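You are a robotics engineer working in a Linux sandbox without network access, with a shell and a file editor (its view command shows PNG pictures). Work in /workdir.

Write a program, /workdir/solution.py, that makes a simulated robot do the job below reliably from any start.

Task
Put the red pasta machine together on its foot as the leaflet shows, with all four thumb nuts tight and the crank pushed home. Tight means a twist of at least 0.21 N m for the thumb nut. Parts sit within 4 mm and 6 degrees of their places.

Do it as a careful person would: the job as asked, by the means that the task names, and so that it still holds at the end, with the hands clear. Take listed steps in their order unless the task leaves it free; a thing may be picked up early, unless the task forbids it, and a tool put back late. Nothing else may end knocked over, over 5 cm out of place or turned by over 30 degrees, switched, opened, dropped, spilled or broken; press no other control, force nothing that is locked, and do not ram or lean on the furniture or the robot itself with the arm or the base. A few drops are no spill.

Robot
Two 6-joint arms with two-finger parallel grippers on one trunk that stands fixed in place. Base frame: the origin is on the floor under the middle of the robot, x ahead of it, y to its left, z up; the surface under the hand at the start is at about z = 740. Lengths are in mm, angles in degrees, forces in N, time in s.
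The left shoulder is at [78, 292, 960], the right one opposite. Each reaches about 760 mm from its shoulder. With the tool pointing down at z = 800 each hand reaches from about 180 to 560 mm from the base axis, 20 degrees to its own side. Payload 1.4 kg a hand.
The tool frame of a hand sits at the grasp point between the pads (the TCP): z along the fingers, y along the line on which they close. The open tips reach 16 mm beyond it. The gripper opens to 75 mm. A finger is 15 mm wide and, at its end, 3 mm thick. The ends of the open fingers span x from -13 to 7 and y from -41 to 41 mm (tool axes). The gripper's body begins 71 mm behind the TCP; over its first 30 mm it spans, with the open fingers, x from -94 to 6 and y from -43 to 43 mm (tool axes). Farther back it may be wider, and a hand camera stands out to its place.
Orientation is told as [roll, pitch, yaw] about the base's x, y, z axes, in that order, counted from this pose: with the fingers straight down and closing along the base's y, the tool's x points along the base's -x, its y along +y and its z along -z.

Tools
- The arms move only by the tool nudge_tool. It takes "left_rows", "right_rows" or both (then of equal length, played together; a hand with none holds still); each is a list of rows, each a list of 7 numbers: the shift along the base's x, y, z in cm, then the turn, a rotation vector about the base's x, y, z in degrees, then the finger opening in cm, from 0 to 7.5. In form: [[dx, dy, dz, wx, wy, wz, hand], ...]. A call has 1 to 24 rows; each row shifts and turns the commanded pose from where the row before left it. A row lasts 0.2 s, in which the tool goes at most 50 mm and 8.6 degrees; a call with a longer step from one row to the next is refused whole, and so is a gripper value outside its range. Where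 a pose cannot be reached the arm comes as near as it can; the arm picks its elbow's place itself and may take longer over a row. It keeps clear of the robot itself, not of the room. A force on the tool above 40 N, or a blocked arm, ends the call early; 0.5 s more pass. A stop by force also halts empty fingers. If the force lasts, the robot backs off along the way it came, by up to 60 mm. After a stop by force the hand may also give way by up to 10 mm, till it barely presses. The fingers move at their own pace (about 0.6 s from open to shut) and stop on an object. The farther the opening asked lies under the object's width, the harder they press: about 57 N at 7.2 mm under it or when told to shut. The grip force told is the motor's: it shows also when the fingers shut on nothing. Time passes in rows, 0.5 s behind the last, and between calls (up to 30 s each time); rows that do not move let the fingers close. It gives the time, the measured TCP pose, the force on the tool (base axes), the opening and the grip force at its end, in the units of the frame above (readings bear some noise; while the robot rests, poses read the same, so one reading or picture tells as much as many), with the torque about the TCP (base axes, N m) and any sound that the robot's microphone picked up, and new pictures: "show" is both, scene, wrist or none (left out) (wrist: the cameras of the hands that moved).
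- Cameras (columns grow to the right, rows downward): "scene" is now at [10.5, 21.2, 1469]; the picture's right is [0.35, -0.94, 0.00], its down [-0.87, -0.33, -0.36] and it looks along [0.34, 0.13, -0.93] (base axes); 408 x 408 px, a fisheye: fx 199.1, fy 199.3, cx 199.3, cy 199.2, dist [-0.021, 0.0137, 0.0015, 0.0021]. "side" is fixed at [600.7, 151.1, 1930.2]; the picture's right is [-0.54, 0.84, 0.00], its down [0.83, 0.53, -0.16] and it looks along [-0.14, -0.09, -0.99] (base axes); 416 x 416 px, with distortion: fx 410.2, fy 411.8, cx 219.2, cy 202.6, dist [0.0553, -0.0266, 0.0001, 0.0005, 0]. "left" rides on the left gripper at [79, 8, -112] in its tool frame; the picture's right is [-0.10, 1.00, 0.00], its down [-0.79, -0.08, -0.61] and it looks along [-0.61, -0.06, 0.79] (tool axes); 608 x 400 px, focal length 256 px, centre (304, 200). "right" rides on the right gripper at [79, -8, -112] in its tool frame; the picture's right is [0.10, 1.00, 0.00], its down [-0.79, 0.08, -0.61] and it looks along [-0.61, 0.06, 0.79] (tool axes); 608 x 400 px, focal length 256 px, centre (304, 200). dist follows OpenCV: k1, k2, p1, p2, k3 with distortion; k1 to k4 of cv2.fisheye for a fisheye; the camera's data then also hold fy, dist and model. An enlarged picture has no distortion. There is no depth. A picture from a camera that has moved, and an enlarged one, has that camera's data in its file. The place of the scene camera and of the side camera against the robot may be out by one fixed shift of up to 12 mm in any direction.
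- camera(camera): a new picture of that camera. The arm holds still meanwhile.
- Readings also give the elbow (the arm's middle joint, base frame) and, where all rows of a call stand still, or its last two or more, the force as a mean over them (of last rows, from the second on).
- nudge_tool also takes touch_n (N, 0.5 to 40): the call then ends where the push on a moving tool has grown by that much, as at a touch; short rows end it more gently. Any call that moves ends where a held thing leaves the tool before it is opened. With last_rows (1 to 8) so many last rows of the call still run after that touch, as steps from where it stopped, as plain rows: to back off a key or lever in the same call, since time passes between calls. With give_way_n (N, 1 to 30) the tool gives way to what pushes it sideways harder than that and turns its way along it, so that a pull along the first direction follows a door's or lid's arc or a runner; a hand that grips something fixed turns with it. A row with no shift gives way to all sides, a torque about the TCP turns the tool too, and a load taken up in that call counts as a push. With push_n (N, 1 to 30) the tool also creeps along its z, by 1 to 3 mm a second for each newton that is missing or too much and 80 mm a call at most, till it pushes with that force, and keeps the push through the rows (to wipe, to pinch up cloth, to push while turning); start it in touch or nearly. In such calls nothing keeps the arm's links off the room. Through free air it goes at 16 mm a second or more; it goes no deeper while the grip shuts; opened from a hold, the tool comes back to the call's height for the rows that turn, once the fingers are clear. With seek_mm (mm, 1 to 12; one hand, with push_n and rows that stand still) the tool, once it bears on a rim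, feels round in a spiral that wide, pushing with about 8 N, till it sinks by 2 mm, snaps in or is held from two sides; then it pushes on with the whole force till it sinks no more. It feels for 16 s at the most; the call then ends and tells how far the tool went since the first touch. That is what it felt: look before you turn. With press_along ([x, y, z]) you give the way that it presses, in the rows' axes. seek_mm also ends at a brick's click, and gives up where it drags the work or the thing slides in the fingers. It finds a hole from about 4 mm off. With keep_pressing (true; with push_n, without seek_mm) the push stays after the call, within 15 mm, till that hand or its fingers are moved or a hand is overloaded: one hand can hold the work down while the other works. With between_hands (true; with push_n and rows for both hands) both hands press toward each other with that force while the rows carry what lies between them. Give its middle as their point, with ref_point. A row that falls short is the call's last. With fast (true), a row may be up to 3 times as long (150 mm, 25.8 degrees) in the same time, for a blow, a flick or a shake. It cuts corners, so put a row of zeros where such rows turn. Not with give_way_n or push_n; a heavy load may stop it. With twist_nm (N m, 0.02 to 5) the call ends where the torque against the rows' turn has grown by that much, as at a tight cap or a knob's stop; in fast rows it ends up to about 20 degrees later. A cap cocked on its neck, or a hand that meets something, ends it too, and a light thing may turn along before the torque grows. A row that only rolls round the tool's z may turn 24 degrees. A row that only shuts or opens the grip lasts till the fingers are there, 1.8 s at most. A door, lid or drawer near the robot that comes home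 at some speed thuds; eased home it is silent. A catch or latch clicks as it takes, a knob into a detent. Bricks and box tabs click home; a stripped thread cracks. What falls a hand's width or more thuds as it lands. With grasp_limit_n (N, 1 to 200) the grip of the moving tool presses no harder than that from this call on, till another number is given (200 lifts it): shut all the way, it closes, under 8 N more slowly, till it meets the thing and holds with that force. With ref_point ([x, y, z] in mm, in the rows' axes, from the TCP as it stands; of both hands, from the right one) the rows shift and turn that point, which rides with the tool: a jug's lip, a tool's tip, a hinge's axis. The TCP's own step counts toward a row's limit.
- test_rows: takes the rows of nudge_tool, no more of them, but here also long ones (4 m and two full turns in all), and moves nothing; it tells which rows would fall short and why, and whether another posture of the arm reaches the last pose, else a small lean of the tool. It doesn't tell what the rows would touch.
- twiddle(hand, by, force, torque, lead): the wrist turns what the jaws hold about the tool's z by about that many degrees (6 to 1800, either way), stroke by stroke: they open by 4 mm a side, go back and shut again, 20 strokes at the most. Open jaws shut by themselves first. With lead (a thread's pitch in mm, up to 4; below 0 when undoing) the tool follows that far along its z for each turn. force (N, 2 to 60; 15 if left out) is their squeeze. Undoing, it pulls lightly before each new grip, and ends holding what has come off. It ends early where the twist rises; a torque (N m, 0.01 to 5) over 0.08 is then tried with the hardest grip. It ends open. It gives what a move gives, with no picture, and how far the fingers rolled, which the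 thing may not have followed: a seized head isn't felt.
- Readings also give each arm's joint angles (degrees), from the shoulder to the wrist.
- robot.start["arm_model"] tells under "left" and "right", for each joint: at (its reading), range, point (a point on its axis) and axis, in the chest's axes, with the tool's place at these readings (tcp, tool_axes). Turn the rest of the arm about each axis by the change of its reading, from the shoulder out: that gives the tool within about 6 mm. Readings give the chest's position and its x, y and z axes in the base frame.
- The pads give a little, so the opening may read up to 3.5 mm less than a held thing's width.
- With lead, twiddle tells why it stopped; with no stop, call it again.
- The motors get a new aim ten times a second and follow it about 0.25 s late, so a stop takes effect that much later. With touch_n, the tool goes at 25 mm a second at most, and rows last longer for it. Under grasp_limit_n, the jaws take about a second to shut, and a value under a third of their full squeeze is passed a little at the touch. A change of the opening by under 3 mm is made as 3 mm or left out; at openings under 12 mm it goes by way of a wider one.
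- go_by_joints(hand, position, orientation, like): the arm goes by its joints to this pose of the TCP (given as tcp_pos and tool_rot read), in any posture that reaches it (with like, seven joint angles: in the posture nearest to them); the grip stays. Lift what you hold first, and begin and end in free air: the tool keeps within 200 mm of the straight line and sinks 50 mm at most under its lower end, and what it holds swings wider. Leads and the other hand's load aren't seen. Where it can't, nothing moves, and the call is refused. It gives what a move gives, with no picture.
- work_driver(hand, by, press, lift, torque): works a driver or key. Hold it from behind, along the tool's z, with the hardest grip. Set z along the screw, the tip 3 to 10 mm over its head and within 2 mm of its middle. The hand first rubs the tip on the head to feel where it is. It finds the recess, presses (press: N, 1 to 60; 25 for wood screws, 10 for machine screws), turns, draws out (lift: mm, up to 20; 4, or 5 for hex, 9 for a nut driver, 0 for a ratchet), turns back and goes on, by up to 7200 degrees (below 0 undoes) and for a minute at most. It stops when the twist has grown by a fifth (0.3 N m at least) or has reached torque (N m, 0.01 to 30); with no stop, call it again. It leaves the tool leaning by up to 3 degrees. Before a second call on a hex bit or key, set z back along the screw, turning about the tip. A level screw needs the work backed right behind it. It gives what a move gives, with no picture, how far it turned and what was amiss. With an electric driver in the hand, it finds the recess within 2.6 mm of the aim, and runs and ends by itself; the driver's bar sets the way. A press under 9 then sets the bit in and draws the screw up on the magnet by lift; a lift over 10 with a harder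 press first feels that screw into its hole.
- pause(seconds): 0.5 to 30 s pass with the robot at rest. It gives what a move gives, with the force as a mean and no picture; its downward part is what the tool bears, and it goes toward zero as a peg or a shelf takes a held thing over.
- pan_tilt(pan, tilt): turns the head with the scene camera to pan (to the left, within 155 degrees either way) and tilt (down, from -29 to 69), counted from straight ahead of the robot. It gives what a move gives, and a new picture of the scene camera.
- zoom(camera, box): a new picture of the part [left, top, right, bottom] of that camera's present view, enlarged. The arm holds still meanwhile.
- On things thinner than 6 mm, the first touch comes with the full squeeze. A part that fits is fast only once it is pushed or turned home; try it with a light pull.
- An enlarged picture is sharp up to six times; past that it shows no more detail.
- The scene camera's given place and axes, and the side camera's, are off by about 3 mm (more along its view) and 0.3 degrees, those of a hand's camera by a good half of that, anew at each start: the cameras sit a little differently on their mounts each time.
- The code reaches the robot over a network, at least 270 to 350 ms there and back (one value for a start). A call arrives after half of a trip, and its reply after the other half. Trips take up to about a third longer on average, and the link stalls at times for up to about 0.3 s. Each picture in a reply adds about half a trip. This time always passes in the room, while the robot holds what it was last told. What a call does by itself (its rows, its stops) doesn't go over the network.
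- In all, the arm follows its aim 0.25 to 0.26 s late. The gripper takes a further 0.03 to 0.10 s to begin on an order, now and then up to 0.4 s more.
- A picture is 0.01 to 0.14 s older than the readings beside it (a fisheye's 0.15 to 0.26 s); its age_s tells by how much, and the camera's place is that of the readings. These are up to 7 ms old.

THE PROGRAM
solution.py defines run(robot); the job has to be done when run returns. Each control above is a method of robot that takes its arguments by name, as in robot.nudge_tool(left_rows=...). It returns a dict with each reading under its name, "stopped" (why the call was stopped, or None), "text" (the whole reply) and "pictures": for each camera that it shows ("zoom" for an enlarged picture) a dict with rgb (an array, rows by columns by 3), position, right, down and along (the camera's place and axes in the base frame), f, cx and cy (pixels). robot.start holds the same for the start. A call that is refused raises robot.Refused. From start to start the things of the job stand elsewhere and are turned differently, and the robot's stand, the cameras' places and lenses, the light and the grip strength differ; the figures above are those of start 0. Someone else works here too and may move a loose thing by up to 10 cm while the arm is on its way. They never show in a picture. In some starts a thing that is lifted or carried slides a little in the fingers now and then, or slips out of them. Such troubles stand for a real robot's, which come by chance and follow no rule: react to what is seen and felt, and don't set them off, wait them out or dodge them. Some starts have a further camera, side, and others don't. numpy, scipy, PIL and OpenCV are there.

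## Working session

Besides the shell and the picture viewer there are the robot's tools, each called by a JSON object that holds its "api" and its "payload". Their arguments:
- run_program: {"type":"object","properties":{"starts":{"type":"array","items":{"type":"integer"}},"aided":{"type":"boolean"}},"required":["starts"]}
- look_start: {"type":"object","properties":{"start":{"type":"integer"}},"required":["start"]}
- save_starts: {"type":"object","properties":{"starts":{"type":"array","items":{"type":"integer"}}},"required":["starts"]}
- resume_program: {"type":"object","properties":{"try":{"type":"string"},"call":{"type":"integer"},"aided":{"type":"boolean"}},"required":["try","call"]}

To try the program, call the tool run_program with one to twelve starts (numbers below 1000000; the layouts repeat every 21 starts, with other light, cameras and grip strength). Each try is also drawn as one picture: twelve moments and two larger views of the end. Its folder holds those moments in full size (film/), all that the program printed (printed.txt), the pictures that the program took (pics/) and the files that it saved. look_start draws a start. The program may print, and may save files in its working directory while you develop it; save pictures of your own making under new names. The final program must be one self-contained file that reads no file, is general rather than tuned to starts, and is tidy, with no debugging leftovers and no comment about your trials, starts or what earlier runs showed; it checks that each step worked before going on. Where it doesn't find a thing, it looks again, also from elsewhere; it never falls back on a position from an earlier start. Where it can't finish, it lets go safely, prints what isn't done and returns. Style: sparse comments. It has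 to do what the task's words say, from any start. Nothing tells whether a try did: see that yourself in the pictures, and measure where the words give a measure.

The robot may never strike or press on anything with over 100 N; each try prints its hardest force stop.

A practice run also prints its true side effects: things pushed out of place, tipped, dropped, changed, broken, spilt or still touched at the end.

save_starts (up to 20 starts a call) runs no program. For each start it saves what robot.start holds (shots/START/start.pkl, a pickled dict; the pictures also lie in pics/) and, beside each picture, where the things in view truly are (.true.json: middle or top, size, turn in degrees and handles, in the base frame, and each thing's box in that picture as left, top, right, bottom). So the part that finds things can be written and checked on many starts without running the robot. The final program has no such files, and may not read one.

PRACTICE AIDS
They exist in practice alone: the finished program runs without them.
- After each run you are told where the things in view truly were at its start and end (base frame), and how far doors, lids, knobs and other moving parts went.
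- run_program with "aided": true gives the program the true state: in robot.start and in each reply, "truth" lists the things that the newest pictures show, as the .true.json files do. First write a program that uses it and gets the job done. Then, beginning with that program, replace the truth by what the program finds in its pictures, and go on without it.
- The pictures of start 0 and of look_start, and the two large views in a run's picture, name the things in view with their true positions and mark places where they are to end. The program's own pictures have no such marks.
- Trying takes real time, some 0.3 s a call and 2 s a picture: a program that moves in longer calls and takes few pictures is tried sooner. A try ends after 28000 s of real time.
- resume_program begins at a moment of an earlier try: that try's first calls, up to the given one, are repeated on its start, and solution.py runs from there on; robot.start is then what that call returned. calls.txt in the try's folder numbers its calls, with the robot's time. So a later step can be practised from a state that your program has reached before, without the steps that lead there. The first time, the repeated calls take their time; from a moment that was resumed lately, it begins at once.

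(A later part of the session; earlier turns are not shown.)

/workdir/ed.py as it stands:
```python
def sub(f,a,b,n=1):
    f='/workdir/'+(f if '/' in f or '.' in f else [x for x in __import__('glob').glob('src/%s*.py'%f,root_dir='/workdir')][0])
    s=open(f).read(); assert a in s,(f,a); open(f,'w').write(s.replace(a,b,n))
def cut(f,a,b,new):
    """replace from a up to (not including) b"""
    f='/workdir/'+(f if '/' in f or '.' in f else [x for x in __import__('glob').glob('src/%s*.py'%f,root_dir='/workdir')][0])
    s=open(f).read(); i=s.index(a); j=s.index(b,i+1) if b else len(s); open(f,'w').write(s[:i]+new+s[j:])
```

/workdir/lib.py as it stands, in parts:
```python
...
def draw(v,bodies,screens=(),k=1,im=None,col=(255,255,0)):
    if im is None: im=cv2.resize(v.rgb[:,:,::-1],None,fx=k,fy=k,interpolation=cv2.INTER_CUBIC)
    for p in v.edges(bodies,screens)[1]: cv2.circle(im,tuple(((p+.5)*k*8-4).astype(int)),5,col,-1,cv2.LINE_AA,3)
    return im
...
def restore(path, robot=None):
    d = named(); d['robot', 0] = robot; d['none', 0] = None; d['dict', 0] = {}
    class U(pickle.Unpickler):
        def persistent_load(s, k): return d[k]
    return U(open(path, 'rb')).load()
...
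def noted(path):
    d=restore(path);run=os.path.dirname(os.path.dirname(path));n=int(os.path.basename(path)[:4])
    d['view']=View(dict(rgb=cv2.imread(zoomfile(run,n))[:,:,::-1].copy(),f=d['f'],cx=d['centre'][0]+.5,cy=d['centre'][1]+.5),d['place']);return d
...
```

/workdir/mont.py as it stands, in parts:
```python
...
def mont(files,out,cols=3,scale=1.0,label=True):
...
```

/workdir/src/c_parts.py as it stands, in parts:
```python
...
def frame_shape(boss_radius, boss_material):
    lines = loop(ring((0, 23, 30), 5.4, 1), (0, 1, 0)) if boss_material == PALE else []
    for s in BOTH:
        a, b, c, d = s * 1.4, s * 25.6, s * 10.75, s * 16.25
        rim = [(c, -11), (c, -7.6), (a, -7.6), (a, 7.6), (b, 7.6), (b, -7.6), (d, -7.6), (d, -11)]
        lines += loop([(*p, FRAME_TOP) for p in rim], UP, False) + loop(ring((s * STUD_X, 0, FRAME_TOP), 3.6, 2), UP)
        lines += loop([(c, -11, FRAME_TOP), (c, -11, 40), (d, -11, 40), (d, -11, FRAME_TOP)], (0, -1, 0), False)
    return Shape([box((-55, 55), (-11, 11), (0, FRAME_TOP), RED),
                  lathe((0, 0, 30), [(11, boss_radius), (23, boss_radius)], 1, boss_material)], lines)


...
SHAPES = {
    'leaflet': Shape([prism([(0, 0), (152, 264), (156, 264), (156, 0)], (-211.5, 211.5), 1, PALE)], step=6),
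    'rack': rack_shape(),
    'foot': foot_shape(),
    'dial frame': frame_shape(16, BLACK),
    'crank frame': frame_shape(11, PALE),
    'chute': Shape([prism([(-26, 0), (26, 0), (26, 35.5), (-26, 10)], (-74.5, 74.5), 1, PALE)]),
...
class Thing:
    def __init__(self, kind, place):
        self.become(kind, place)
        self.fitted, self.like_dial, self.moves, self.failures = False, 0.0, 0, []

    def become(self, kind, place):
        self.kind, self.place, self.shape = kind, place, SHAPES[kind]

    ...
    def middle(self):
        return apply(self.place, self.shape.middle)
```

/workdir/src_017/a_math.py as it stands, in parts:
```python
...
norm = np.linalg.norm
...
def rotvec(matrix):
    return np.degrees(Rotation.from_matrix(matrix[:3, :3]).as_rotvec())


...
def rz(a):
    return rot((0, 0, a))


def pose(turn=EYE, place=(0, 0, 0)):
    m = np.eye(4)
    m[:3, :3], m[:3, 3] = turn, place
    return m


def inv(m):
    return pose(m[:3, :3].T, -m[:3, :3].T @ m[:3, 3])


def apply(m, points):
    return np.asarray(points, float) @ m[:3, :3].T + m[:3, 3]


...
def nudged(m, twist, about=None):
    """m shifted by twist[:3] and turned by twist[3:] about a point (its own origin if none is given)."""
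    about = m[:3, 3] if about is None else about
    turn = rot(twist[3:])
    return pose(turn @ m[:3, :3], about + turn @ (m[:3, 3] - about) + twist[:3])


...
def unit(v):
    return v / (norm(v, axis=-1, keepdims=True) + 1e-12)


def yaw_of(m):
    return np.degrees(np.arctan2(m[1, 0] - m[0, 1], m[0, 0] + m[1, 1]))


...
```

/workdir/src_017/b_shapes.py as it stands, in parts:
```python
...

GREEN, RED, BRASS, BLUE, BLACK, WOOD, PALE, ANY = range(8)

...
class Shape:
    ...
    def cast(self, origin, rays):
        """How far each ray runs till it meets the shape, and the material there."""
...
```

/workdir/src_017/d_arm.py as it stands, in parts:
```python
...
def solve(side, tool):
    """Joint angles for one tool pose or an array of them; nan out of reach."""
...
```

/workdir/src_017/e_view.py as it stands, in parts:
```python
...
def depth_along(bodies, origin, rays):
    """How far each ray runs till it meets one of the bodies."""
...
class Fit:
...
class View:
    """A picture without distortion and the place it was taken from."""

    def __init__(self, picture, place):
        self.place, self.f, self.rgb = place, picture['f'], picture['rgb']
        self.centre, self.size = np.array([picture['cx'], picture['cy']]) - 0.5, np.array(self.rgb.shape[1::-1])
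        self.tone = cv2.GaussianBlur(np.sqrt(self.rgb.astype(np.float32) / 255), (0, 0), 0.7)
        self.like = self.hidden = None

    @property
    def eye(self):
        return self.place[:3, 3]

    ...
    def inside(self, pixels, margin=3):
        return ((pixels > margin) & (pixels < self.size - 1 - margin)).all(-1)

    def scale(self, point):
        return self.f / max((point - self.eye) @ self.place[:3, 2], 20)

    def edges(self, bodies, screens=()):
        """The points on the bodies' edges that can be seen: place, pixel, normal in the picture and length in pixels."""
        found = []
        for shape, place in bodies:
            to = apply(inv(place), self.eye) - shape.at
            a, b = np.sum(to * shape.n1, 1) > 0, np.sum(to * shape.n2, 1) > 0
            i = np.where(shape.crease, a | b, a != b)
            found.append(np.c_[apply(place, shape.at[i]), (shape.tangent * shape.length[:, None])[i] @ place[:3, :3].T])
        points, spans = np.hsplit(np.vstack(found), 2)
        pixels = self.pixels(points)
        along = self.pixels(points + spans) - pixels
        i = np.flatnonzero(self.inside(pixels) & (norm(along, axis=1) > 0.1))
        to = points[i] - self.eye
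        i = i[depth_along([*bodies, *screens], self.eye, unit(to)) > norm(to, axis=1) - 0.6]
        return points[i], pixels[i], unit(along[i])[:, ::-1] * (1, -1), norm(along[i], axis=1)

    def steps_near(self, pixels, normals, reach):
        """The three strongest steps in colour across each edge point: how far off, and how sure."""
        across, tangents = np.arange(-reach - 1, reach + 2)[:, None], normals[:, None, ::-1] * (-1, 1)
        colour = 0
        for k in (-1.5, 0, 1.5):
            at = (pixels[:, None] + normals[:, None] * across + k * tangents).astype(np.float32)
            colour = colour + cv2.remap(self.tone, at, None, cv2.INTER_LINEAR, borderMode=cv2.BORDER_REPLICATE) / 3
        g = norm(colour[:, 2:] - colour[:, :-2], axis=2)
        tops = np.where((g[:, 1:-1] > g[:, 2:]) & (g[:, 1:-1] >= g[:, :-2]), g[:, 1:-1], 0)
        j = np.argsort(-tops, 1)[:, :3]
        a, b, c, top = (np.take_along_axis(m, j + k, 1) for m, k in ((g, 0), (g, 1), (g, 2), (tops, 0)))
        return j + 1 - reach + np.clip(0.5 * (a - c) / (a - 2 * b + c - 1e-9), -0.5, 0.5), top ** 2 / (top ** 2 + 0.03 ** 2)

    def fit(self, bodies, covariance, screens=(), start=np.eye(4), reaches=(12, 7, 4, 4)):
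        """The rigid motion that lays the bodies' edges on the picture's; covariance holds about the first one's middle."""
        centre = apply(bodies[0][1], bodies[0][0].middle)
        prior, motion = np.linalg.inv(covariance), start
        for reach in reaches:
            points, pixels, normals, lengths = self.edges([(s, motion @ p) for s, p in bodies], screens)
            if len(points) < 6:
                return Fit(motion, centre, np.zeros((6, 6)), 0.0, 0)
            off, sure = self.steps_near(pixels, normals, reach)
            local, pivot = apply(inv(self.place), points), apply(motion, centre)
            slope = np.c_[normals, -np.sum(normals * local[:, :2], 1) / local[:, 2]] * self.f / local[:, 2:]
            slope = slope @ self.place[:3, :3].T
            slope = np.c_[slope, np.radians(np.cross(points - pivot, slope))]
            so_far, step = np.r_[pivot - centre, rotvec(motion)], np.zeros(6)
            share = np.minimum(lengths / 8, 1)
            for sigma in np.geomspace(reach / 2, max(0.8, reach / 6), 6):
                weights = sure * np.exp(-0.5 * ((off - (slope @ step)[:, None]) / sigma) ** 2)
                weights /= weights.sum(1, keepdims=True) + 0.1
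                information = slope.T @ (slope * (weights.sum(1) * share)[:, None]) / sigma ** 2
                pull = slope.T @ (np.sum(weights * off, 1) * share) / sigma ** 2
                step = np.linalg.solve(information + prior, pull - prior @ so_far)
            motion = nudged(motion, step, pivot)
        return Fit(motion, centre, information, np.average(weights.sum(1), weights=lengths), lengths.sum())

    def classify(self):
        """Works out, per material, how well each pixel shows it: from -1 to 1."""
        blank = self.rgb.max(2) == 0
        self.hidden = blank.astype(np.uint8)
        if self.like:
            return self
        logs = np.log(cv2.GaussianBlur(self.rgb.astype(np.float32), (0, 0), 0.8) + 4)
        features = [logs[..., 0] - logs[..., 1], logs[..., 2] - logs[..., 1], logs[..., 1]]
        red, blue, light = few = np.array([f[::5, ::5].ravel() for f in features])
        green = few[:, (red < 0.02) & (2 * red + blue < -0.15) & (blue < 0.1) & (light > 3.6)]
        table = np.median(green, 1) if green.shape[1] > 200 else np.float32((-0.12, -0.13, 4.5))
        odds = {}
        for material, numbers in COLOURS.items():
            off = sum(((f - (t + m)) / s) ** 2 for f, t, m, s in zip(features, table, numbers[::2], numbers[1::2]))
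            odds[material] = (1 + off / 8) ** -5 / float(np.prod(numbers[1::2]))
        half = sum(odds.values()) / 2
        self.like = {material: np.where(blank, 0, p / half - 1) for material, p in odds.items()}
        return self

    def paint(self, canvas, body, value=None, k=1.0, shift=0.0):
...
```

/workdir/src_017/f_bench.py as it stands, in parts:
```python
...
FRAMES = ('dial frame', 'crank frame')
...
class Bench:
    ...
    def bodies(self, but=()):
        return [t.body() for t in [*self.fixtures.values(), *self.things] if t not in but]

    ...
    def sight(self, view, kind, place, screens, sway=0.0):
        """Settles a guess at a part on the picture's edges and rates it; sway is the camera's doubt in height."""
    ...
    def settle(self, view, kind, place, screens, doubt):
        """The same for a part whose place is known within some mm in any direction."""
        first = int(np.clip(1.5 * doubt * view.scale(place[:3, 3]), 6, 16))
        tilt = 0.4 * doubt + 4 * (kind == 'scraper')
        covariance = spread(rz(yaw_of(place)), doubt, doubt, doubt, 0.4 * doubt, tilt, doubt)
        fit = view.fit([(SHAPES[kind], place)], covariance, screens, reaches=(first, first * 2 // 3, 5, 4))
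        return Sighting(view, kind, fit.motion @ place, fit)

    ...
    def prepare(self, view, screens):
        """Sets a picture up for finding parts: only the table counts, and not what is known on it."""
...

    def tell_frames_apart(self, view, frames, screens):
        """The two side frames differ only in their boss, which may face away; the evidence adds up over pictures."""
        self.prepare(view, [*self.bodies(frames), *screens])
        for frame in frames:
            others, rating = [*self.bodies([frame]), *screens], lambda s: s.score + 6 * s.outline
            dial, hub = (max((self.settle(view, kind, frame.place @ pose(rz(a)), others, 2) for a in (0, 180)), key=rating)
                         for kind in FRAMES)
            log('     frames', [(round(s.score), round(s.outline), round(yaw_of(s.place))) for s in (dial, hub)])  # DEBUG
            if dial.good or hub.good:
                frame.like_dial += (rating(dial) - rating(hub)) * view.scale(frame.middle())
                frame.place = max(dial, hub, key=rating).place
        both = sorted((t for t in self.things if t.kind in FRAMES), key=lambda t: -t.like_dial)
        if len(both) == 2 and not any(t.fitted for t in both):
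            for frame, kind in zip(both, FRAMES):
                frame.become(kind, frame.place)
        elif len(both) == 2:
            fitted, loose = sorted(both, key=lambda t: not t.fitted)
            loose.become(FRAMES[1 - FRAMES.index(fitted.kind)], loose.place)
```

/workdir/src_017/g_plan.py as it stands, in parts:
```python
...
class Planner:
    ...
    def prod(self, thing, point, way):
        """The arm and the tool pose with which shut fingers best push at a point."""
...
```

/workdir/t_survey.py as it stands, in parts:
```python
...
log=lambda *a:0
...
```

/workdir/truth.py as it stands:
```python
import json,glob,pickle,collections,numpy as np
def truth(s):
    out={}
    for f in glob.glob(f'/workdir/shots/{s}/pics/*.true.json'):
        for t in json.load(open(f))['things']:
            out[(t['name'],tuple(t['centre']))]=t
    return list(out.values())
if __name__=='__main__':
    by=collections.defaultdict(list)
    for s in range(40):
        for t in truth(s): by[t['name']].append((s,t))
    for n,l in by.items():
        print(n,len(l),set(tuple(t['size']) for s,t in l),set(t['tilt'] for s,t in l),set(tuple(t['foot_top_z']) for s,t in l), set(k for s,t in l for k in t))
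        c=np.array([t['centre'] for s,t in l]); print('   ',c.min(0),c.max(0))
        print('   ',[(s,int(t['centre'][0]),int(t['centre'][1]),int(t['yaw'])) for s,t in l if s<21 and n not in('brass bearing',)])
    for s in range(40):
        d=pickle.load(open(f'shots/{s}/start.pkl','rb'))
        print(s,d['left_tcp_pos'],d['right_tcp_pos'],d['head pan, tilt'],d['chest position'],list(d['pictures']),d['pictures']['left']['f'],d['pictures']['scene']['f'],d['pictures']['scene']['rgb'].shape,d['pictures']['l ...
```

```bash
cd /workdir && cat lib.py lg.sh mont.py ed.py mk.sh && ls runs | tail -12 && ./lg.sh 018_start13 48 70
```

```text
import glob,pickle,sys,time,os
exec(''.join(open(f).read() for f in sorted(glob.glob('/workdir/src/*.py'))))
np.set_printoptions(precision=2,suppress=True,linewidth=200)
from truth import truth
from mont import mont
def load(p):
    d=pickle.load(open(p+'.pkl','rb'));d['rgb']=cv2.imread(p+'.png')[:,:,::-1].copy();return d
NAMES={'dial side frame':'dial frame','crank side frame':'crank frame','dough chute':'chute','steel roller':'roller','brass bearing':'bearing','thumb nut':'nut'}
def true_things(s):
    out=[]
    for t in truth(s):
        k=NAMES.get(t['name'],t['name']);R=rz(t['yaw']+(270 if k=='crank frame' else 90))
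        if k=='crank':R=R@ry(-90)
        m=SHAPES[k].middle.copy()
        if 'frame' in k:m[1]=6
        th=Thing(k,pose(R,np.array(t['centre'])-R@m));th.tilt=t['tilt'];out.append(th)
    return out
def draw(v,bodies,screens=(),k=1,im=None,col=(255,255,0)):
    if im is None: im=cv2.resize(v.rgb[:,:,::-1],None,fx=k,fy=k,interpolation=cv2.INTER_CUBIC)
    for p in v.edges(bodies,screens)[1]: cv2.circle(im,tuple(((p+.5)*k*8-4).astype(int)),5,col,-1,cv2.LINE_AA,3)
    return im
class FakeRobot:
    def __init__(s,n): s.start=pickle.load(open(f'/workdir/shots/{n}/start.pkl','rb'))
KNOWN={}
def world(s):
    T,F,table,walls=pickle.load(open(f'/workdir/sv/{s}.world','rb'));b=Bench();b.things=[Thing(k,p) for k,p in T];b.fixtures={k:Thing(k,p) for k,p in F.items()};b.table,b.walls=table,walls
    r=FakeRobot(s);P=Planner(b,[Arm(r,h) for h in SIDES]);P.known=KNOWN;return b,P
def lean(T): return round(angle(T[:3,2],-UP))
def named():
    d = {('shape', k): v for k, v in SHAPES.items()}; d.update({('finger', k): v for k, v in FINGERS.items()}); d['rail', 0] = RAIL
    d.update({('class', k): v for k, v in globals().items() if isinstance(v, type)}); return d
def restore(path, robot=None):
    d = named(); d['robot', 0] = robot; d['none', 0] = None; d['dict', 0] = {}
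    class U(pickle.Unpickler):
        def persistent_load(s, k): return d[k]
    return U(open(path, 'rb')).load()
def zoomfile(run,n):
    calls=[l.split() for l in open(f'{run}/calls.txt')];zs=[int(c[0]) for c in calls if c[-1]=='zoom'];fs=sorted(glob.glob(f'{run}/pics/*_zoom.png'),key=lambda f:int(os.path.basename(f).split('_')[0]))
    return fs[zs.index(n)-(len(zs)-len(fs))]
def noted(path):
    d=restore(path);run=os.path.dirname(os.path.dirname(path));n=int(os.path.basename(path)[:4])
    d['view']=View(dict(rgb=cv2.imread(zoomfile(run,n))[:,:,::-1].copy(),f=d['f'],cx=d['centre'][0]+.5,cy=d['centre'][1]+.5),d['place']);return d
def log(*a): print(*a)
def topdown(b,k=0.55,marks=()):
    im=np.full((int(680*k),int(1300*k),3),40,np.uint8)
    px=lambda p: np.int32(np.c_[(650-p[:,1])*k,(880-p[:,0])*k])
    pl,h=b.table; cv2.fillConvexPoly(im,px(apply(pl,[(h[0],h[1],0),(h[0],-h[1],0),(-h[0],-h[1],0),(-h[0],h[1],0)])),(80,110,80))
    col={RED:(40,40,200),BRASS:(30,190,230),BLUE:(255,90,30),BLACK:(0,0,0),WOOD:(90,140,190),PALE:(210,210,210)}
    for sh,pl in b.bodies():
        for p in sorted(sh.pieces,key=lambda p:apply(pl,p.corners)[:,2].max()): cv2.fillConvexPoly(im,cv2.convexHull(px(apply(pl,p.corners))),col[p.material])
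    for s in (1,-1): cv2.circle(im,tuple(px(np.array([[60,300*s]]))[0].tolist()),int(680*k),(150,150,0),1)
    for m in marks: cv2.circle(im,tuple(px(np.array([m]))[0].tolist()),14,(255,0,255),1)
    return im
#!/bin/bash
# lg.sh run from to [pattern]
awk -v a=$2 -v b=$3 '$1 ~ /^[0-9]+$/ && $1>=a && $1<=b' /workdir/runs/$1/log.txt | grep -E "${4:-.}" | sed -E 's/array//g; s/ +/ /g; s/\[ /[/g; s/ \]/]/g' | cut -c1-170
import sys,cv2,numpy as np
def mont(files,out,cols=3,scale=1.0,label=True):
    ims=[]
    for f in files:
        im=cv2.imread(f) if isinstance(f,str) else f
        if im is None: continue
        im=cv2.resize(im,None,fx=scale,fy=scale,interpolation=cv2.INTER_CUBIC if scale>1 else cv2.INTER_AREA)
        if label and isinstance(f,str): cv2.putText(im,'/'.join(f.split('/')[-3:]).replace('pics/',''),(3,14),0,0.45,(0,255,255),1)
        ims.append(im)
    h=max(i.shape[0] for i in ims);w=max(i.shape[1] for i in ims)
    rows=(len(ims)+cols-1)//cols
    M=np.zeros((rows*h,cols*w,3),np.uint8)
    for k,i in enumerate(ims): M[k//cols*h:k//cols*h+i.shape[0],k%cols*w:k%cols*w+i.shape[1]]=i
    cv2.imwrite(out,M)
if __name__=='__main__':
    mont(sys.argv[4:],sys.argv[1],int(sys.argv[2]),float(sys.argv[3]))
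def sub(f,a,b,n=1):
    f='/workdir/'+(f if '/' in f or '.' in f else [x for x in __import__('glob').glob('src/%s*.py'%f,root_dir='/workdir')][0])
    s=open(f).read(); assert a in s,(f,a); open(f,'w').write(s.replace(a,b,n))
def cut(f,a,b,new):
    """replace from a up to (not including) b"""
    f='/workdir/'+(f if '/' in f or '.' in f else [x for x in __import__('glob').glob('src/%s*.py'%f,root_dir='/workdir')][0])
    s=open(f).read(); i=s.index(a); j=s.index(b,i+1) if b else len(s); open(f,'w').write(s[:i]+new+s[j:])
#!/bin/bash
# usage: mk.sh '{"until":10}' [extra.py]
cd /workdir; echo "${1:-{\}}" > setup.json; cat src/*.py dev.py $2 > solution.py; python -c "import ast;ast.parse(open('solution.py').read())"; python -m pyflakes solution.py 2>/dev/null | grep -v 'redefinition\|imported but' | head
015_start20
015_start4
015_start6
016_start1
016_start20
016_start4
016_start6
017_start6
018_start1
018_start13
018_start20
018_start4
 50 107 anchor [-0.14 -1.31 -0.74 0.18 -0.1 -0.27] q 0.78 n 4516
 50 107 seat [-0.87 0.47 1.09 -0.08 -0.1 0.39] q 0.87 n 1143
 50 107 CHECKPOINT 18
 50 107 == crank frame right from [701.41 -207.83 770.48] to [311. 25. 740.] cost 17.4 final 0 rough 1 gap 9 lean 45 45 pinch [0. 21.12 32.12] [1. 0. 0.]
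 51 112 travel left 14 rows; miss [0.48 -0.32 0.28 -0.06 0.08 0.44] [-0.76 -1.83 -0.39] bias [-0.22 -0.19 -0.38 0.05 -0.03 -0.15]
 52 116 travel right 13 rows; miss [0.07 -0.37 0.52 -0.97 0.23 -0.11] [2.04 1.36 0.5] bias [0.02 -0.08 -0.23 0.02 0.12 -0.14]
 53 116 fingers [0.81 -1.08 -1.44 0. -0.51 -0.07] q 0.66 n 1139
 54 116 anchor [4.72 18.83 16.77 4.15 -3.84 -1.43] q 0.81 n 2082
 55 122 travel right 13 rows; miss [0.01 0.34 0.26 -0.18 0.18 0.04] [0.01 -0.63 -3.78] bias [0.02 -0.16 -0.3 0.06 0.08 -0.15]
 56 122 anchor [0.44 0.23 2.84 0.54 -0.17 -0.19] q 0.78 n 2898
 57 128 travel right 20 rows; miss [-0.08 -0.02 -0.36 0.26 -0.04 -0.4] [0.56 -0.43 1.9] bias [0.04 -0.16 -0.2 0. 0.09 -0.05]
 58 128 anchor [1.06 -0.77 2.36 -0.57 0.49 -0.47] q 0.73 n 2645
 59 133 travel right 15 rows; miss [-0.09 0.3 -0.19 0.51 -0.05 -0.34] [-1.43 -1.32 -3.09] bias [0.06 -0.23 -0.16 -0.13 0.1 0.03]
 60 133 spot [(([-5.55, -1.01, -1.39, -0.75, 1.19, -0.46]), 'agree 0.83 q 0.80 shown 0.96')]
 60 133 frames [(5232, 130, -92), (5232, 130, -92)]
 60 133 TROUBLE the crank frame is not as it seemed
 60 133 CHECKPOINT 18
 60 133 == crank frame right from [710.13 -207.97 770.66] to [299. 25. 740.] cost 22.5 final 0 rough 1 gap 9 lean 53 54 pinch [44. 0. 53.] [-0.67 -0.74 -0.]
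 61 138 travel right 12 rows; miss [0.08 0.53 -1.22 0.94 0.38 -0.02] [1.2 -0.26 -0.11] bias [0.04 -0.37 0.14 -0.36 0. 0.04]
 62 138 spot [(([1.24, -0.13, -2.71, -0.27, -0.19, 0.04]), 'agree 0.83 q 0.74 shown 0.99')]
 62 138 frames [(4064, 136, -92), (4115, 206, 88)]
 62 138 TROUBLE the crank frame is not as it seemed
 62 138 CHECKPOINT 18
 62 138 == crank frame right from [700.27 -207.24 770.81] to [335.2 -372. 740.] cost 17.0 final 0 rough 1 gap 9 lean 45 45 pinch [0. 21.12 32.12] [1. 0. 0.]
 63 143 travel right 12 rows; miss [-0.09 0.22 0.26 -0.22 -0.29 -0.07] [-1.04 -0.38 -3.46] bias [0.06 -0.42 0.08 -0.31 0.08 0.05]
 64 143 spot [(([-2.34, -0.53, -0.16, 0.12, 0.28, -0.16]), 'agree 0.84 q 0.81 shown 0.94')]
 64 143 frames [(5162, 128, -92), (5162, 128, -92)]
 64 143 TROUBLE the crank frame is not as it seemed
 64 143 CHECKPOINT 18
 64 143 == crank frame right from [710.99 -207.81 770.87] to [299. 25. 740.] cost 22.5 final 0 rough 1 gap 9 lean 53 54 pinch [44. 0. 53.] [-0.67 -0.74 -0.]
 65 148 travel right 12 rows; miss [0.05 -0.29 0.68 -0.44 0.3 0.28] [-0.82 -0.07 -0.69] bias [0.05 -0.35 -0.09 -0.2 0. -0.02]
 66 148 spot [(([0.67, 0.38, -2.6 , -0.22, -0.07, 0.05]), 'agree 0.83 q 0.73 shown 0.98')]
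 66 148 frames [(4015, 128, -92), (4081, 200, 88)]
 66 148 TROUBLE the crank frame is not as it seemed
 66 148 CHECKPOINT 18
 66 148 == crank frame right from [700.39 -207.06 770.9] to [335.2 -372. 740.] cost 17.0 final 0 rough 1 gap 9 lean 45 45 pinch [0. 21.12 32.12] [1. 0. 0.]
 67 153 travel right 12 rows; miss [-0.07 0.29 0.39 -0.36 -0.23 -0.16] [-1.39 -0.49 -4.6] bias [0.07 -0.42 -0.19 -0.11 0.06 0.03]
 68 153 spot [(([-2.29, -1.01, 0.45, 0.12, 0.24, -0.17]), 'agree 0.84 q 0.81 shown 0.94')]
 68 153 frames [(5151, 131, -92), (5151, 131, -92)]
 68 153 TROUBLE the crank frame is not as it seemed
 68 153 CHECKPOINT 18
 68 153 == crank frame right from [710.79 -208.28 771.] to [299. 25. 740.] cost 22.5 final 0 rough 1 gap 9 lean 53 54 pinch [44. 0. 53.] [-0.67 -0.74 -0.]
 69 158 travel right 12 rows; miss [0. 0.35 -0.79 0.38 -0.07 -0.01] [1.37 0.12 0.75] bias [0.07 -0.5 0.01 -0.2 0.08 0.03]
 70 158 spot [(([1.07, 1.25, -2.39, -0.19, -0.08, 0.1]), 'agree 0.83 q 0.74 shown 0.97')]
 70 158 frames [(3945, 126, -92), (3999, 198, 88)]
 70 158 TROUBLE the crank frame is not as it seemed
 70 158 CHECKPOINT 18
 70 158 == crank frame right from [700.43 -206.93 771.01] to [335.2 -372. 740.] cost 17.0 final 0 rough 1 gap 9 lean 45 45 pinch [0. 21.12 32.12] [1. 0. 0.]
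```

```bash
cd /workdir && export OMP_NUM_THREADS=1 OPENBLAS_NUM_THREADS=1 && cat > t_fr.py <<'E'
from lib import *
job=restore('runs/018_start13/ck_0050.pk');b=job.bench
ims=[]
for n in (60,62):
    d=noted('runs/018_start13/n/%04d_spot.pk'%n);v=d['view'];sh,pl=d['bodies'][0];pl=d['motion']@pl
    b.prepare(v,d['screens'])
    for kind in FRAMES:
        for a in (0,180):
            s=b.settle(v,kind,pl@pose(rz(a)),d['screens'],2)
            print(n,kind,round(yaw_of(s.place)),'score %.0f outline %.0f agree %.2f q %.2f count %d'%(s.score,s.outline,s.agreement,s.quality,s.fit.count))
            if kind=='crank frame': ims.append(draw(v,[(SHAPES[kind],s.place)],d['screens']))
    ims.append(np.uint8(np.dstack([(v.like[PALE]+1)*127,(v.like[GREEN]+1)*127*(1-v.hidden),(v.like[RED]+1)*127])))
mont(ims,'v/a.png',3,0.7)
E
python t_fr.py
```

```text
60 dial frame 88 score 3546 outline 125 agree 0.68 q 0.72 count 2480
60 dial frame -92 score 5232 outline 130 agree 0.86 q 0.73 count 2273
60 crank frame 88 score 4829 outline 186 agree 0.83 q 0.80 count 2475
60 crank frame -92 score 5232 outline 130 agree 0.86 q 0.73 count 2273
62 dial frame -92 score 4046 outline 136 agree 0.83 q 0.74 count 2192
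62 dial frame 88 score 3009 outline 122 agree 0.69 q 0.71 count 2330
62 crank frame -92 score 4046 outline 136 agree 0.83 q 0.74 count 2192
62 crank frame 88 score 4095 outline 206 agree 0.81 q 0.83 count 2321
```

View /workdir/v/a.png

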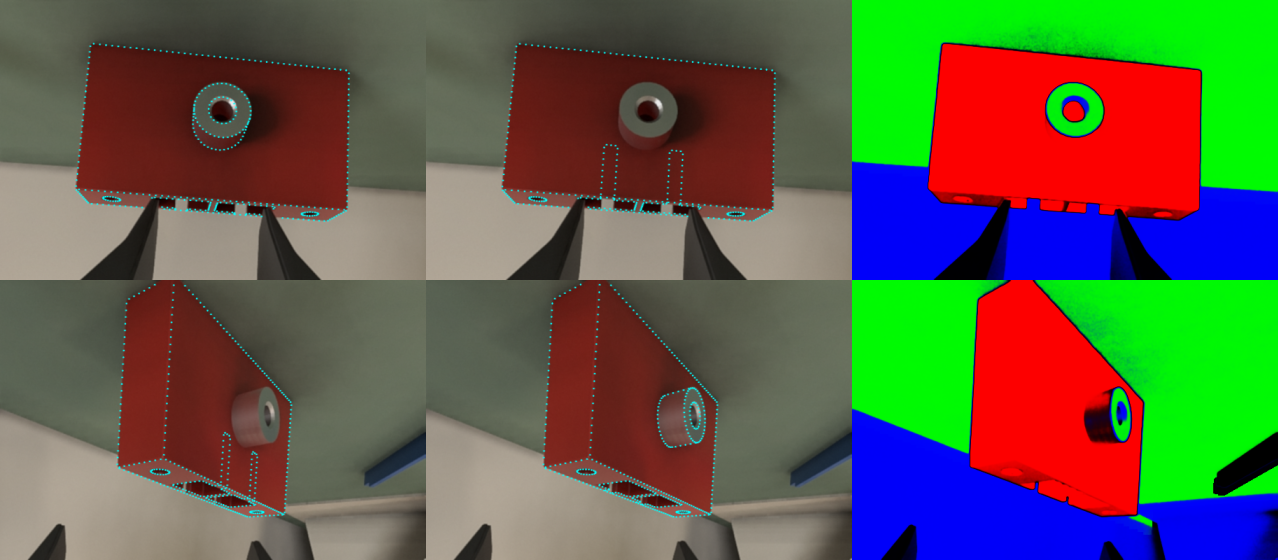

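```bash
cd /workdir && ls runs/018_start4; cat runs/018_start4/printed.txt | head; for f in runs/*/log.txt; do grep -H -B6 "left the tool" $f | grep -E "TEXT|==|width|travel|load|aim|sink" | sed -E 's/ +/ /g' | cut -c1-190; done | head -70
```

```text
calls.txt
ck_0011.pk
ck_0044.pk
ck_0077.pk
ck_0103.pk
ck_0106.pk
ck_0118.pk
ck_0127.pk
ck_0136.pk
ck_0145.pk
ck_0154.pk
ck_0163.pk
cks.txt
film
film.png
log.txt
moves.pk
n
pics
printed.txt
solution.py
truth.pk
<run_path>.Trouble: no chute can be reached
left 17 calls 163 sim 307 real 466
runs/014_start1/log.txt- 177 358 width 51.7 of 52.0
runs/014_start1/log.txt: 178 359 TEXT stopped in row 5 (right hand): the held thing left the tool; the commanded pose is now the measured one ['stopped in row 5 (right hand): the held thing 
runs/014_start1/log.txt- try: _send(self, aims, *a, **k)
runs/016_start20/log.txt- 301 640 TEXT None ['stops so far: 1, the hardest at 40 N']
runs/016_start20/log.txt- 302 642 TEXT None ['stops so far: 1, the hardest at 40 N']
runs/016_start20/log.txt- 303 643 TEXT None ['stops so far: 1, the hardest at 40 N']
runs/016_start20/log.txt: 304 648 TEXT stopped in row 10 (left hand): the held thing left the tool; the commanded pose is now the measured one ['stops so far: 1, the hardest at 40 N', 'stopp
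runs/016_start20/log.txt- 342 735 TEXT None ['stops so far: 1, the hardest at 40 N']
runs/016_start20/log.txt- 343 736 TEXT None ['stops so far: 1, the hardest at 40 N']
runs/016_start20/log.txt- 344 742 TEXT None ['stops so far: 1, the hardest at 40 N']
runs/016_start20/log.txt: 345 747 TEXT stopped in row 18 (left hand): the held thing left the tool; the commanded pose is now the measured one ['stops so far: 1, the hardest at 40 N', 'stopp
runs/016_start20/log.txt- 354 764 TEXT None ['stops so far: 1, the hardest at 40 N']
runs/016_start20/log.txt- 355 765 TEXT None ['stops so far: 1, the hardest at 40 N']
runs/016_start20/log.txt- 356 767 TEXT None ['stops so far: 1, the hardest at 40 N']
runs/016_start20/log.txt: 357 770 TEXT stopped in row 9 (left hand): the held thing left the tool; the commanded pose is now the measured one ['stops so far: 1, the hardest at 40 N', 'stoppe
runs/016_start20/log.txt- 360 776 TEXT None ['stops so far: 1, the hardest at 40 N']
runs/016_start20/log.txt- 361 778 TEXT None ['stops so far: 1, the hardest at 40 N']
runs/016_start20/log.txt: 362 779 TEXT stopped in row 2 (left hand): the held thing left the tool; the commanded pose is now the measured one ['stops so far: 1, the hardest at 40 N', 'stoppe
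runs/018_start1/log.txt- 281 602 width 12.9 of 14
runs/018_start1/log.txt: 282 604 TEXT stopped in row 7 (left hand): the held thing left the tool; the commanded pose is now the measured one ['stopped in row 7 (left hand): the held thing le
```

```bash
cd /workdir && for f in runs/01[4-8]*/log.txt; do echo $f $(grep -c " width .* of" $f) picks; grep -E " load " $f | sed -E 's/ +/ /g; s/\[ /[/' | awk '{gsub(/[\[\]]/,""); d=sqrt($4*$4+$5*$5+$6*$6); a=sqrt($7*$7+$8*$8+$9*$9); if (d>5||a>7) print "   ",$0}' | head -8; done
```

```text
runs/014_start1/log.txt 7 picks
     130 268 load -6. -0.5 0.71 3.15 -0.22 -0.42 q 0.59 n 1509
runs/014_start13/log.txt 2 picks
     70 127 load 1.18 -0.39 -0.63 1.43 -8.58 0.55 q 0.81 n 2087
runs/014_start20/log.txt 6 picks
     172 338 load -2.48 -3.58 4.03 -2.82 -3.44 -4.38 q 0.58 n 1210
runs/014_start4/log.txt 2 picks
runs/015_start1/log.txt 10 picks
runs/015_start20/log.txt 3 picks
runs/015_start4/log.txt 3 picks
runs/015_start6/log.txt 3 picks
runs/016_start1/log.txt 7 picks
runs/016_start20/log.txt 6 picks
runs/016_start4/log.txt 6 picks
     167 362 load 17.14 -1.97 -4.86 0.89 -1.67 0.08 q 0.82 n 723
     251 572 load 6.09 -4.18 -0.11 0.52 1.24 -0.31 q 0.86 n 721
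runs/016_start6/log.txt 3 picks
runs/017_start6/log.txt 0 picks
runs/018_start1/log.txt 12 picks
     193 425 load -0.19 6.85 -15.54 -3.9 0.77 0.66 q 0.82 n 727
     196 432 load -0.54 5.81 4.59 7.04 -1.69 1.58 q 0.85 n 360
     198 436 load -0.08 0.14 -5.77 -4.29 3.94 -0.04 q 0.83 n 623
runs/018_start13/log.txt 1 picks
runs/018_start20/log.txt 15 picks
     58 120 load 1.03 1.83 -3.98 -5.63 0.74 -4.5  q 0.54 n 1334
     61 130 load -2.74 -2.35 5.57 -4.22 -4.64 -3.72 q 0.60 n 1181
     545 1253 load -6.28 0.11 4.41 -1.21 46.22 1.2  q 0.59 n 712
     548 1261 load -0.19 6.31 -0.28 22.72 -0.51 7.93 q 0.66 n 454
runs/018_start4/log.txt 3 picks
```

```bash
cd /workdir && cp -r src src_018 && ls runs/018_start1/pics | head -8; cat runs/018_start1/pics/00[2]_*.json | head -c 700; echo; cat $(ls runs/018_start1/pics/*scene*.json | sed -n 2p) | head -c 700; echo; ./lg.sh 018_start1 105 135 | cut -c1-150; ./lg.sh 018_start20 520 560 | cut -c1-150
```

```text
000_left.json
000_left.png
000_right.json
000_right.png
000_scene.json
000_scene.png
000_side.json
000_side.png

{"position": [33.1, -0.1, 1485.9], "right": [-0.0006, -1.0, 0.0], "down": [-0.8183, 0.0005, -0.5748], "along": [0.5748, -0.0004, -0.8183], "f": 199.1, "cx": 199.3, "cy": 199.2, "fy": 199.3, "dist": [-0.021, 0.0137, 0.0015, 0.0021], "model": "fisheye", "age_s": 0.197}
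 105 232 anchor [-0.77 2.15 -0.61 -0.34 0.21 0.6] q 0.72 n 4497
 105 232 seat [1.51 -0.11 -1.19 -0.16 -0.63 -0.47] q 0.87 n 1016
 105 232 CHECKPOINT 17
 105 232 == chute left from [360.42 67.6 757.81] to [519.97 1.77 794.] cost 10.9 final 1 rough 0 gap 9 lean 36 36 pinch [0. 0. 9.5] [1. 0. 0.]
 106 238 travel right 16 rows; miss [0.04 -0.12 0.1 -0.28 -0.12 -0.06] [0.77 0.34 0.15] bias [0.03 -0.16 -0.41 0.19 0.04 0.01]
 107 241 travel left 12 rows; miss [0.05 0.54 0.21 -0.23 -0.22 0.29] [-2.14 0.47 -4.19] bias [-0.15 -0.18 -0.45 0.22 -0.1 -0.14]
 108 241 spot [(([-0.33, -5.19, 2.76, 1.71, 0.11, 0.36]), 'agree 0.94 q 0.85 shown 0.89')]
 110 244 spot [(([-0.35, -2.4 , -1.07, 0.17, -0.26, -0.19]), 'agree 0.93 q 0.75 shown 0.92')]
 110 244 at 14 miss in tool [-2.87 0.4 -0.6 0.25 0.05 -0.35]
 111 246 at 2 miss in tool [0.77 -0.14 -0.91 -0.1 0.32 0.43]
 112 248 grazed at [0.55 -0.46 1.22 0.13 0.06 0.02]
 113 250 width 51.7 of 52.0
 115 252 load [1.51 -1.08 -0.26 0.21 -0.03 -0.13] q 0.62 n 1357
 115 252 goal [0. 0. 4. 0. 0. 0.] lean 36
 117 261 travel left 31 rows; miss [-0.11 0.69 -2.49 0.92 -0.07 -0.39] [3.76 -0.71 5.76] bias [-0.12 -0.49 0.17 -0.14 -0.07 -0.11]
 118 261 anchor [1.57 -2.48 1.52 -0.29 0.1 0.31] q 0.74 n 1912
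 118 261 load [-0.44 2.11 0.46 0.51 -1.36 0.31] q 0.74 n 784
 118 261 TROUBLE out of reach
 120 270 travel left 26 rows; miss [0.05 0.24 0.06 0.01 -0.09 -0.02] [-1.34 0.36 -1.89] bias [-0.13 -0.55 0.15 -0.14 -0.05 -0.1]
 121 270 load [-0.84 1.08 0.62 0.24 1.42 -0.52] q 0.65 n 1410
 122 273 set down at [-0.45 -0.31 1.66 -0.49 0.03 -0.39]
 124 277 CHECKPOINT 17
 124 277 == chute right from [329.56 -0.16 757.75] to [519.97 1.77 794.] cost 10.3 final 1 rough 0 gap 9 lean 36 36 pinch [0. 0. 9.5] [-1. -0. -0.]
 125 282 travel left 16 rows; miss [0.97 -0.61 0.96 -0.65 0.22 0.53] [-0.36 -3.42 -2.24] bias [-0.38 -0.4 -0.1 0.14 -0.1 -0.23]
 126 286 travel right 15 rows; miss [0.28 0.17 -0.78 0.92 0.31 0.44] [-0.06 1.59 1.04] bias [-0.04 -0.2 -0.22 -0.04 -0.04 -0.1]
 127 286 spot [(([-0.2 , 8.65, 3.71, -0.56, -1.16, 0.66]), 'agree 0.88 q 0.88 shown 0.93')]
 129 289 spot [(([0.16, 0.93, -0.28, 0.11, -0.56, -0.05]), 'agree 0.80 q 0.73 shown 1.00')]
 129 289 at 14 miss in tool [-1.48 -0.3 -1.98 -0.42 0.16 0.24]
 131 293 pulse [-0.59 0. 0. -0.71 -1.14 -0.34] got [-0.26 0.03 -0.05 -1.31 -0.76 -0.22]
 132 294 pulse [-0.34 0. 0. 0.64 -0.39 0.] got [-0.31 0.03 -0.03 0.44 -0.72 -0.05]
 132 294 at 2 miss in tool [-1.25 -0.41 0.65 -0.81 -1.14 0.13]
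 133 296 grazed at [0.15 0.38 -0.05 0.44 0.43 0.24]
 134 298 width 51.7 of 52.0
 520 1199 sink 2 at [1.45 0. 25.63 0.11 -0.64 0.08] stop 22.0 [0.1 -1.1 1.1]
 521 1199 anchor [0.14 0.58 -0.43 0.03 0.09 0.11] q 0.62 n 3913
 521 1199 load [-0.12 0.01 0.01 0.03 0.31 0.09] q 0.82 n 903
 521 1199 stuck at [0.17 -0.57 26.58 0.01 -0.41 0.07]
 523 1202 anchor [0.28 0.18 0.04 -0.04 0.03 0.04] q 0.61 n 3920
 523 1202 load [0.06 0.07 0.06 0.09 0.46 0.07] q 0.81 n 903
 523 1202 aim [0.06 -0.5 8.61 0.13 0.02 0.13] miss 1.1
 524 1205 pulse [0. 0. 0. -0.3 0. -0.13] got [0.05 0.09 -0.16 0.01 0.09 -0.12]
 524 1205 aim [0.54 -1.01 8.83 0.21 -0.09 0.02] miss 0.8
 525 1208 sink 0 at [0.98 -0.43 26.17 0.06 -0.69 0.04] stop 14.0 [-2. -0.7 5.7]
 526 1214 sink 1 at [0.78 -0.43 26.55 0.07 -0.59 0.03] stop 22.7 [-1. -0.4 -0.1]
 527 1219 sink 2 at [0.78 -0.43 26.55 0.07 -0.59 0.03] stop 23.1 [-1.8 -0.6 0.8]
 528 1219 anchor [-0.02 0.02 -0.89 -0.12 0.21 0.02] q 0.61 n 3916
 528 1219 load [0.05 0.07 0.09 0.1 0.19 0.09] q 0.81 n 905
 528 1219 stuck at [-0.46 -0.52 27.42 0.26 -0.6 0.11]
 528 1219 TROUBLE the roller does not go in
 530 1229 travel left 27 rows; miss [-0.05 0.07 0.43 -0.23 0.07 -0.11] [-2.05 0.19 -2.16] bias [-0.15 -0.66 0.32 -0.46 -0.11 0.08]
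 531 1229 load [0.34 0.09 0.29 0.38 0.54 -0.05] q 0.77 n 964
 532 1232 set down at [-1.67 0.89 0.86 0.31 0.43 0.32]
 534 1236 CHECKPOINT 10
 534 1236 == roller left from [478.33 400.89 752.44] to [537.69 50.06 856.1] cost 3.2 final 1 rough 0 gap 9 lean 27 29 pinch [0. 0. 0.] [-1. -0. -0.]
 535 1238 travel left 5 rows; miss [-0.05 0.02 0.12 -0.11 0.08 -0.04] [-0.6 0.53 -0.63] bias [-0.13 -0.61 0.3 -0.39 -0.13 0.09]
 536 1238 spot [(([10.65, 3.57, -11.91, 0.73, -5.63, 1.37]), 'agree 0.79 q 0.71 shown 0.78')]
 538 1242 spot [(([4.5 , 1.75, 11. , -0.04, 0.43, -0.27]), 'agree 0.74 q 0.50 shown 0.95')]
 538 1242 at 14 miss in tool [-0.29 0.36 -1.83 -0.11 0.06 0.11]
 540 1246 pulse [0. 1.5 0. -0.81 -0.1 0.] got [0. -0.02 -0. 0.02 0. 0.]
 541 1247 pulse [0. 1.52 0. -0.82 -0.1 0.] got [0.02 0.04 -0.02 -0.03 0.01 0.02]
 541 1247 at 2 miss in tool [-7.09 0.86 -6.81 -0.18 -0.52 0.08]
 542 1249 grazed at [2.22 0.59 11.57 0.21 -0.52 0.03]
 543 1251 width 24.4 of 25
 545 1253 load [-6.28 0.11 4.41 -1.21 46.22 1.2] q 0.59 n 712
 545 1253 goal [0. 0. 12. -18.82 0.06 179.01] lean 74
 547 1261 travel left 26 rows; miss [-0.19 -1.5 -0.41 -1.75 -0.1 -0.69] [8.53 -0.04 18.73] bias [-0.08 -0.32 0.34 -0.2 -0.11 0.3]
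 548 1261 anchor [-1.19 -0.08 -0.16 0.31 0.08 0.51] q 0.59 n 3323
 548 1261 load [-0.19 6.31 -0.28 22.72 -0.51 7.93] q 0.66 n 454
 548 1261 TROUBLE out of reach
 548 1261 TROUBLE there is no place to set the roller down
 548 1261 TROUBLE there is no place to set the roller down
 548 1261 Traceback (most recent call last):
 548 1261 CHECKPOINT 10cat: 'runs/018_start1/pics/00[2]_*.json': No such file or directory
```

```bash
cd /workdir && cat > e1.py <<'E'
from ed import *
# materials
sub('b_','GREEN, RED, BRASS, BLUE, BLACK, WOOD, PALE, ANY = range(8)','GREEN, RED, BRASS, BLUE, BLACK, WOOD, PALE, MIRROR, ANY = range(9)')
sub('c_','if boss_material == PALE else','if boss_material == MIRROR else')
sub('c_',"frame_shape(11, PALE)","frame_shape(11, MIRROR)")
sub('c_',"self.fitted, self.like_dial, self.moves, self.failures = False, 0.0, 0, []","self.fitted, self.evidence, self.moves, self.failures = False, np.zeros((2, 2)), 0, []")
sub('e_',"""for material, p in odds.items()}
""","""for material, p in odds.items()}
        self.like[MIRROR] = np.maximum(self.like[PALE], -0.3 * self.like[RED])
""")
sub('e_',"""        self.like = self.hidden = None
""","""        self.like = self.hidden = None
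        self.balls = np.zeros((0, 4))
""")
sub('e_','''    """A picture without distortion and the place it was taken from."""''','''    """A picture without distortion, the place it was taken from, and balls that stand for the arms in its way."""''')
cut('e_',"    def edges(self, bodies","    def steps_near",'''    def open_to(self, points, screens):
        """Which of the points nothing covers."""
        far, rays, to = norm(points - self.eye, axis=1), unit(points - self.eye), self.balls[:, :3] - self.eye
        along = rays @ to.T
        shaded = (np.sum(to * to, 1) - along ** 2 < self.balls[:, 3] ** 2) & (along < far[:, None])
        return ~shaded.any(1) & (depth_along(screens, self.eye, rays) > far - 0.6)

    def edges(self, bodies, screens=()):
        """The points on the bodies' edges that can be seen: place, pixel, normal in the picture and length in pixels."""
        found = []
        for shape, place in bodies:
            to = apply(inv(place), self.eye) - shape.at
            a, b = np.sum(to * shape.n1, 1) > 0, np.sum(to * shape.n2, 1) > 0
            i = np.where(shape.crease, a | b, a != b)
            found.append(np.c_[apply(place, shape.at[i]), (shape.tangent * shape.length[:, None])[i] @ place[:3, :3].T])
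        points, spans = np.hsplit(np.vstack(found), 2)
        pixels = self.pixels(points)
        along = self.pixels(points + spans) - pixels
        i = np.flatnonzero(self.inside(pixels) & (norm(along, axis=1) > 0.1))
        i = i[self.open_to(points[i], [*bodies, *screens])]
        return points[i], pixels[i], unit(along[i])[:, ::-1] * (1, -1), norm(along[i], axis=1)

''')
cut('e_',"    def fit(self, bodies","    def classify",'''    def measure(self, bodies, screens, pivot, reach):
        """Per edge point: the steps near it, how it shifts with a twist about pivot, and its length in pixels."""
        points, pixels, normals, lengths = self.edges(bodies, screens)
        if len(points) < 6:
            return np.zeros((0, 13))
        local = apply(inv(self.place), points)
        slope = np.c_[normals, -np.sum(normals * local[:, :2], 1) / local[:, 2]] * self.f / local[:, 2:] @ self.place[:3, :3].T
        return np.c_[(*self.steps_near(pixels, normals, reach), slope, np.radians(np.cross(points - pivot, slope)), lengths)]

    def fit(self, bodies, covariance, screens=(), start=np.eye(4), reaches=(12, 7, 4, 4), partner=None):
        """The rigid motion that lays the bodies' edges on the picture's; covariance holds about the first one's middle."""
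        centre = apply(bodies[0][1], bodies[0][0].middle)
        prior, motion, views = np.linalg.inv(covariance), start, [self] + [partner] * bool(partner)
        for reach in reaches:
            pivot = apply(motion, centre)
            found = [view.measure([(s, motion @ p) for s, p in bodies], screens, pivot, reach) for view in views]
            off, sure, slope, lengths = np.hsplit(np.vstack(found), (3, 6, 12))
            if not len(off):
                return Fit(motion, centre, np.zeros((6, 6)), 0.0, 0)
            so_far, step, share = np.r_[pivot - centre, rotvec(motion)], np.zeros(6), np.minimum(lengths[:, 0] / 8, 1)
            for sigma in np.geomspace(reach / 2, max(0.8, reach / 6), 6):
                weights = sure * np.exp(-0.5 * ((off - (slope @ step)[:, None]) / sigma) ** 2)
                weights /= weights.sum(1, keepdims=True) + 0.1
                information = slope.T @ (slope * (weights.sum(1) * share)[:, None]) / sigma ** 2
                pull = slope.T @ (np.sum(weights * off, 1) * share) / sigma ** 2
                step = np.linalg.solve(information + prior, pull - prior @ so_far)
            motion = nudged(motion, step, pivot)
        lengths = np.concatenate([rows[:, 12] * (self.scale(centre) / view.scale(centre)) ** 0.7 for rows, view in zip(found, views)])
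        return Fit(motion, centre, information, np.average(weights.sum(1), weights=lengths), lengths.sum())

    def colour_fit(self, body, screens):
        """How much of a body's outline shows its colours, less what doesn't (mm2), and how much of it is in sight."""
        shape, place = body
        pixels = self.pixels(apply(place, shape.corners))
        low, high = pixels.min(0).clip(0, self.size - 1), pixels.max(0).clip(0, self.size - 1)
        step = max(1.0, np.sqrt(np.prod(high - low) / 2500))
        pixels = np.mgrid[low[0]:high[0]:step, low[1]:high[1]:step].reshape(2, -1).T
        rays = self.rays(pixels)
        depth, material = shape.cast(apply(inv(place), self.eye), rays @ place[:3, :3])
        i = np.flatnonzero(np.isfinite(depth))
        i = i[self.open_to(self.eye + rays[i] * depth[i, None], screens)]
        x, y = np.int32(pixels[i] + 0.5).T
        area = (step / self.scale(apply(place, shape.middle))) ** 2
        return area * sum(self.like[m][y, x][material[i] == m].sum() for m in shape.materials), area * len(i)

''')
# frames
cut('f_',"    def tell_frames_apart",None,'''    def tell_frames_apart(self, view, frames, screens):
        """The side frames differ only in their boss, which may face away; evidence for kind and side adds up."""
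        self.prepare(view, [*self.bodies(frames), *screens])
        for frame in frames:
            others = [*self.bodies([frame]), *screens]
            seen = [self.settle(view, kind, frame.place @ pose(rz(a)), others, 2) for kind in FRAMES for a in (0, 180)]
            log('     frames', [(round(s.score), round(s.outline), round(yaw_of(s.place))) for s in seen])  # DEBUG
            if any(s.good for s in seen):
                frame.evidence += np.reshape([s.score + 6 * s.outline for s in seen], (2, 2)) * view.scale(frame.middle())
        both = [t for t in self.things if t.kind in FRAMES]
        orders = [kinds for kinds in itertools.permutations((0, 1), len(both))
                  if all(FRAMES[k] == t.kind for k, t in zip(kinds, both) if t.fitted)]
        for k, frame in zip(max(orders, key=lambda kinds: sum(t.evidence[k].max() for k, t in zip(kinds, both))), both):
            flip = not frame.fitted and frame.evidence[k, 1] > frame.evidence[k, 0]
            frame.become(FRAMES[k], frame.place @ pose(rz(180 * flip)))
            frame.evidence = np.roll(frame.evidence, int(flip), 1)
''')
E
python e1.py && cat t_survey.py | head -40; ls sv | head -5
```

```text
from lib import *
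log=lambda *a:0
import lib;lib.log=log
ims=[]
for s in [int(a) for a in sys.argv[1:]] or range(21):
    p,P=pickle.load(open(f'sv/{s}.pk','rb'));t0=time.time();v=View(p,P);b=Bench();b.survey(v);dt=time.time()-t0
    T=true_things(s);bad=[];E=[]
    for t in T:
        c=[x for x in b.things if x.kind==t.kind]
        if not c: bad.append((t.kind,'missing'));continue
        x=min(c,key=lambda x:norm(x.middle()-t.middle()));E.append((t,x))
    m=np.median([x.middle()-t.middle() for t,x in E],0)
    for t,x in E:
        d=x.middle()-t.middle()-m;per=PERIOD.get(t.kind,360);a=(np.degrees(np.arctan2(*x.place[1::-1,1])-np.arctan2(*t.place[1::-1,1]))+per/2)%per-per/2
        if norm(d)>6 or abs(a)>6 and t.kind!='nut': bad.append((t.kind,d.round(),round(a)))
    print(s,'%.1fs'%dt,b.foot.place[:2,3],round(yaw_of(b.foot.place),1),len(b.fixtures),b.missing(),bad,'minq',min((round(float(x.sighting.quality+x.sighting.agreement),2),x.kind) for x in b.things),flush=True)
    pickle.dump(([(t.kind,t.place) for t in b.things],{k:t.place for k,t in b.fixtures.items()},b.table,b.walls),open(f'sv/{s}.world','wb'))
    im=draw(v,b.bodies());h,w=im.shape[:2];ims.append(im[60:720,w//2-790:w//2+790])
mont(ims[:2],'v/a.png',1)
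0
0.pk
0.world
1
1.pk
```

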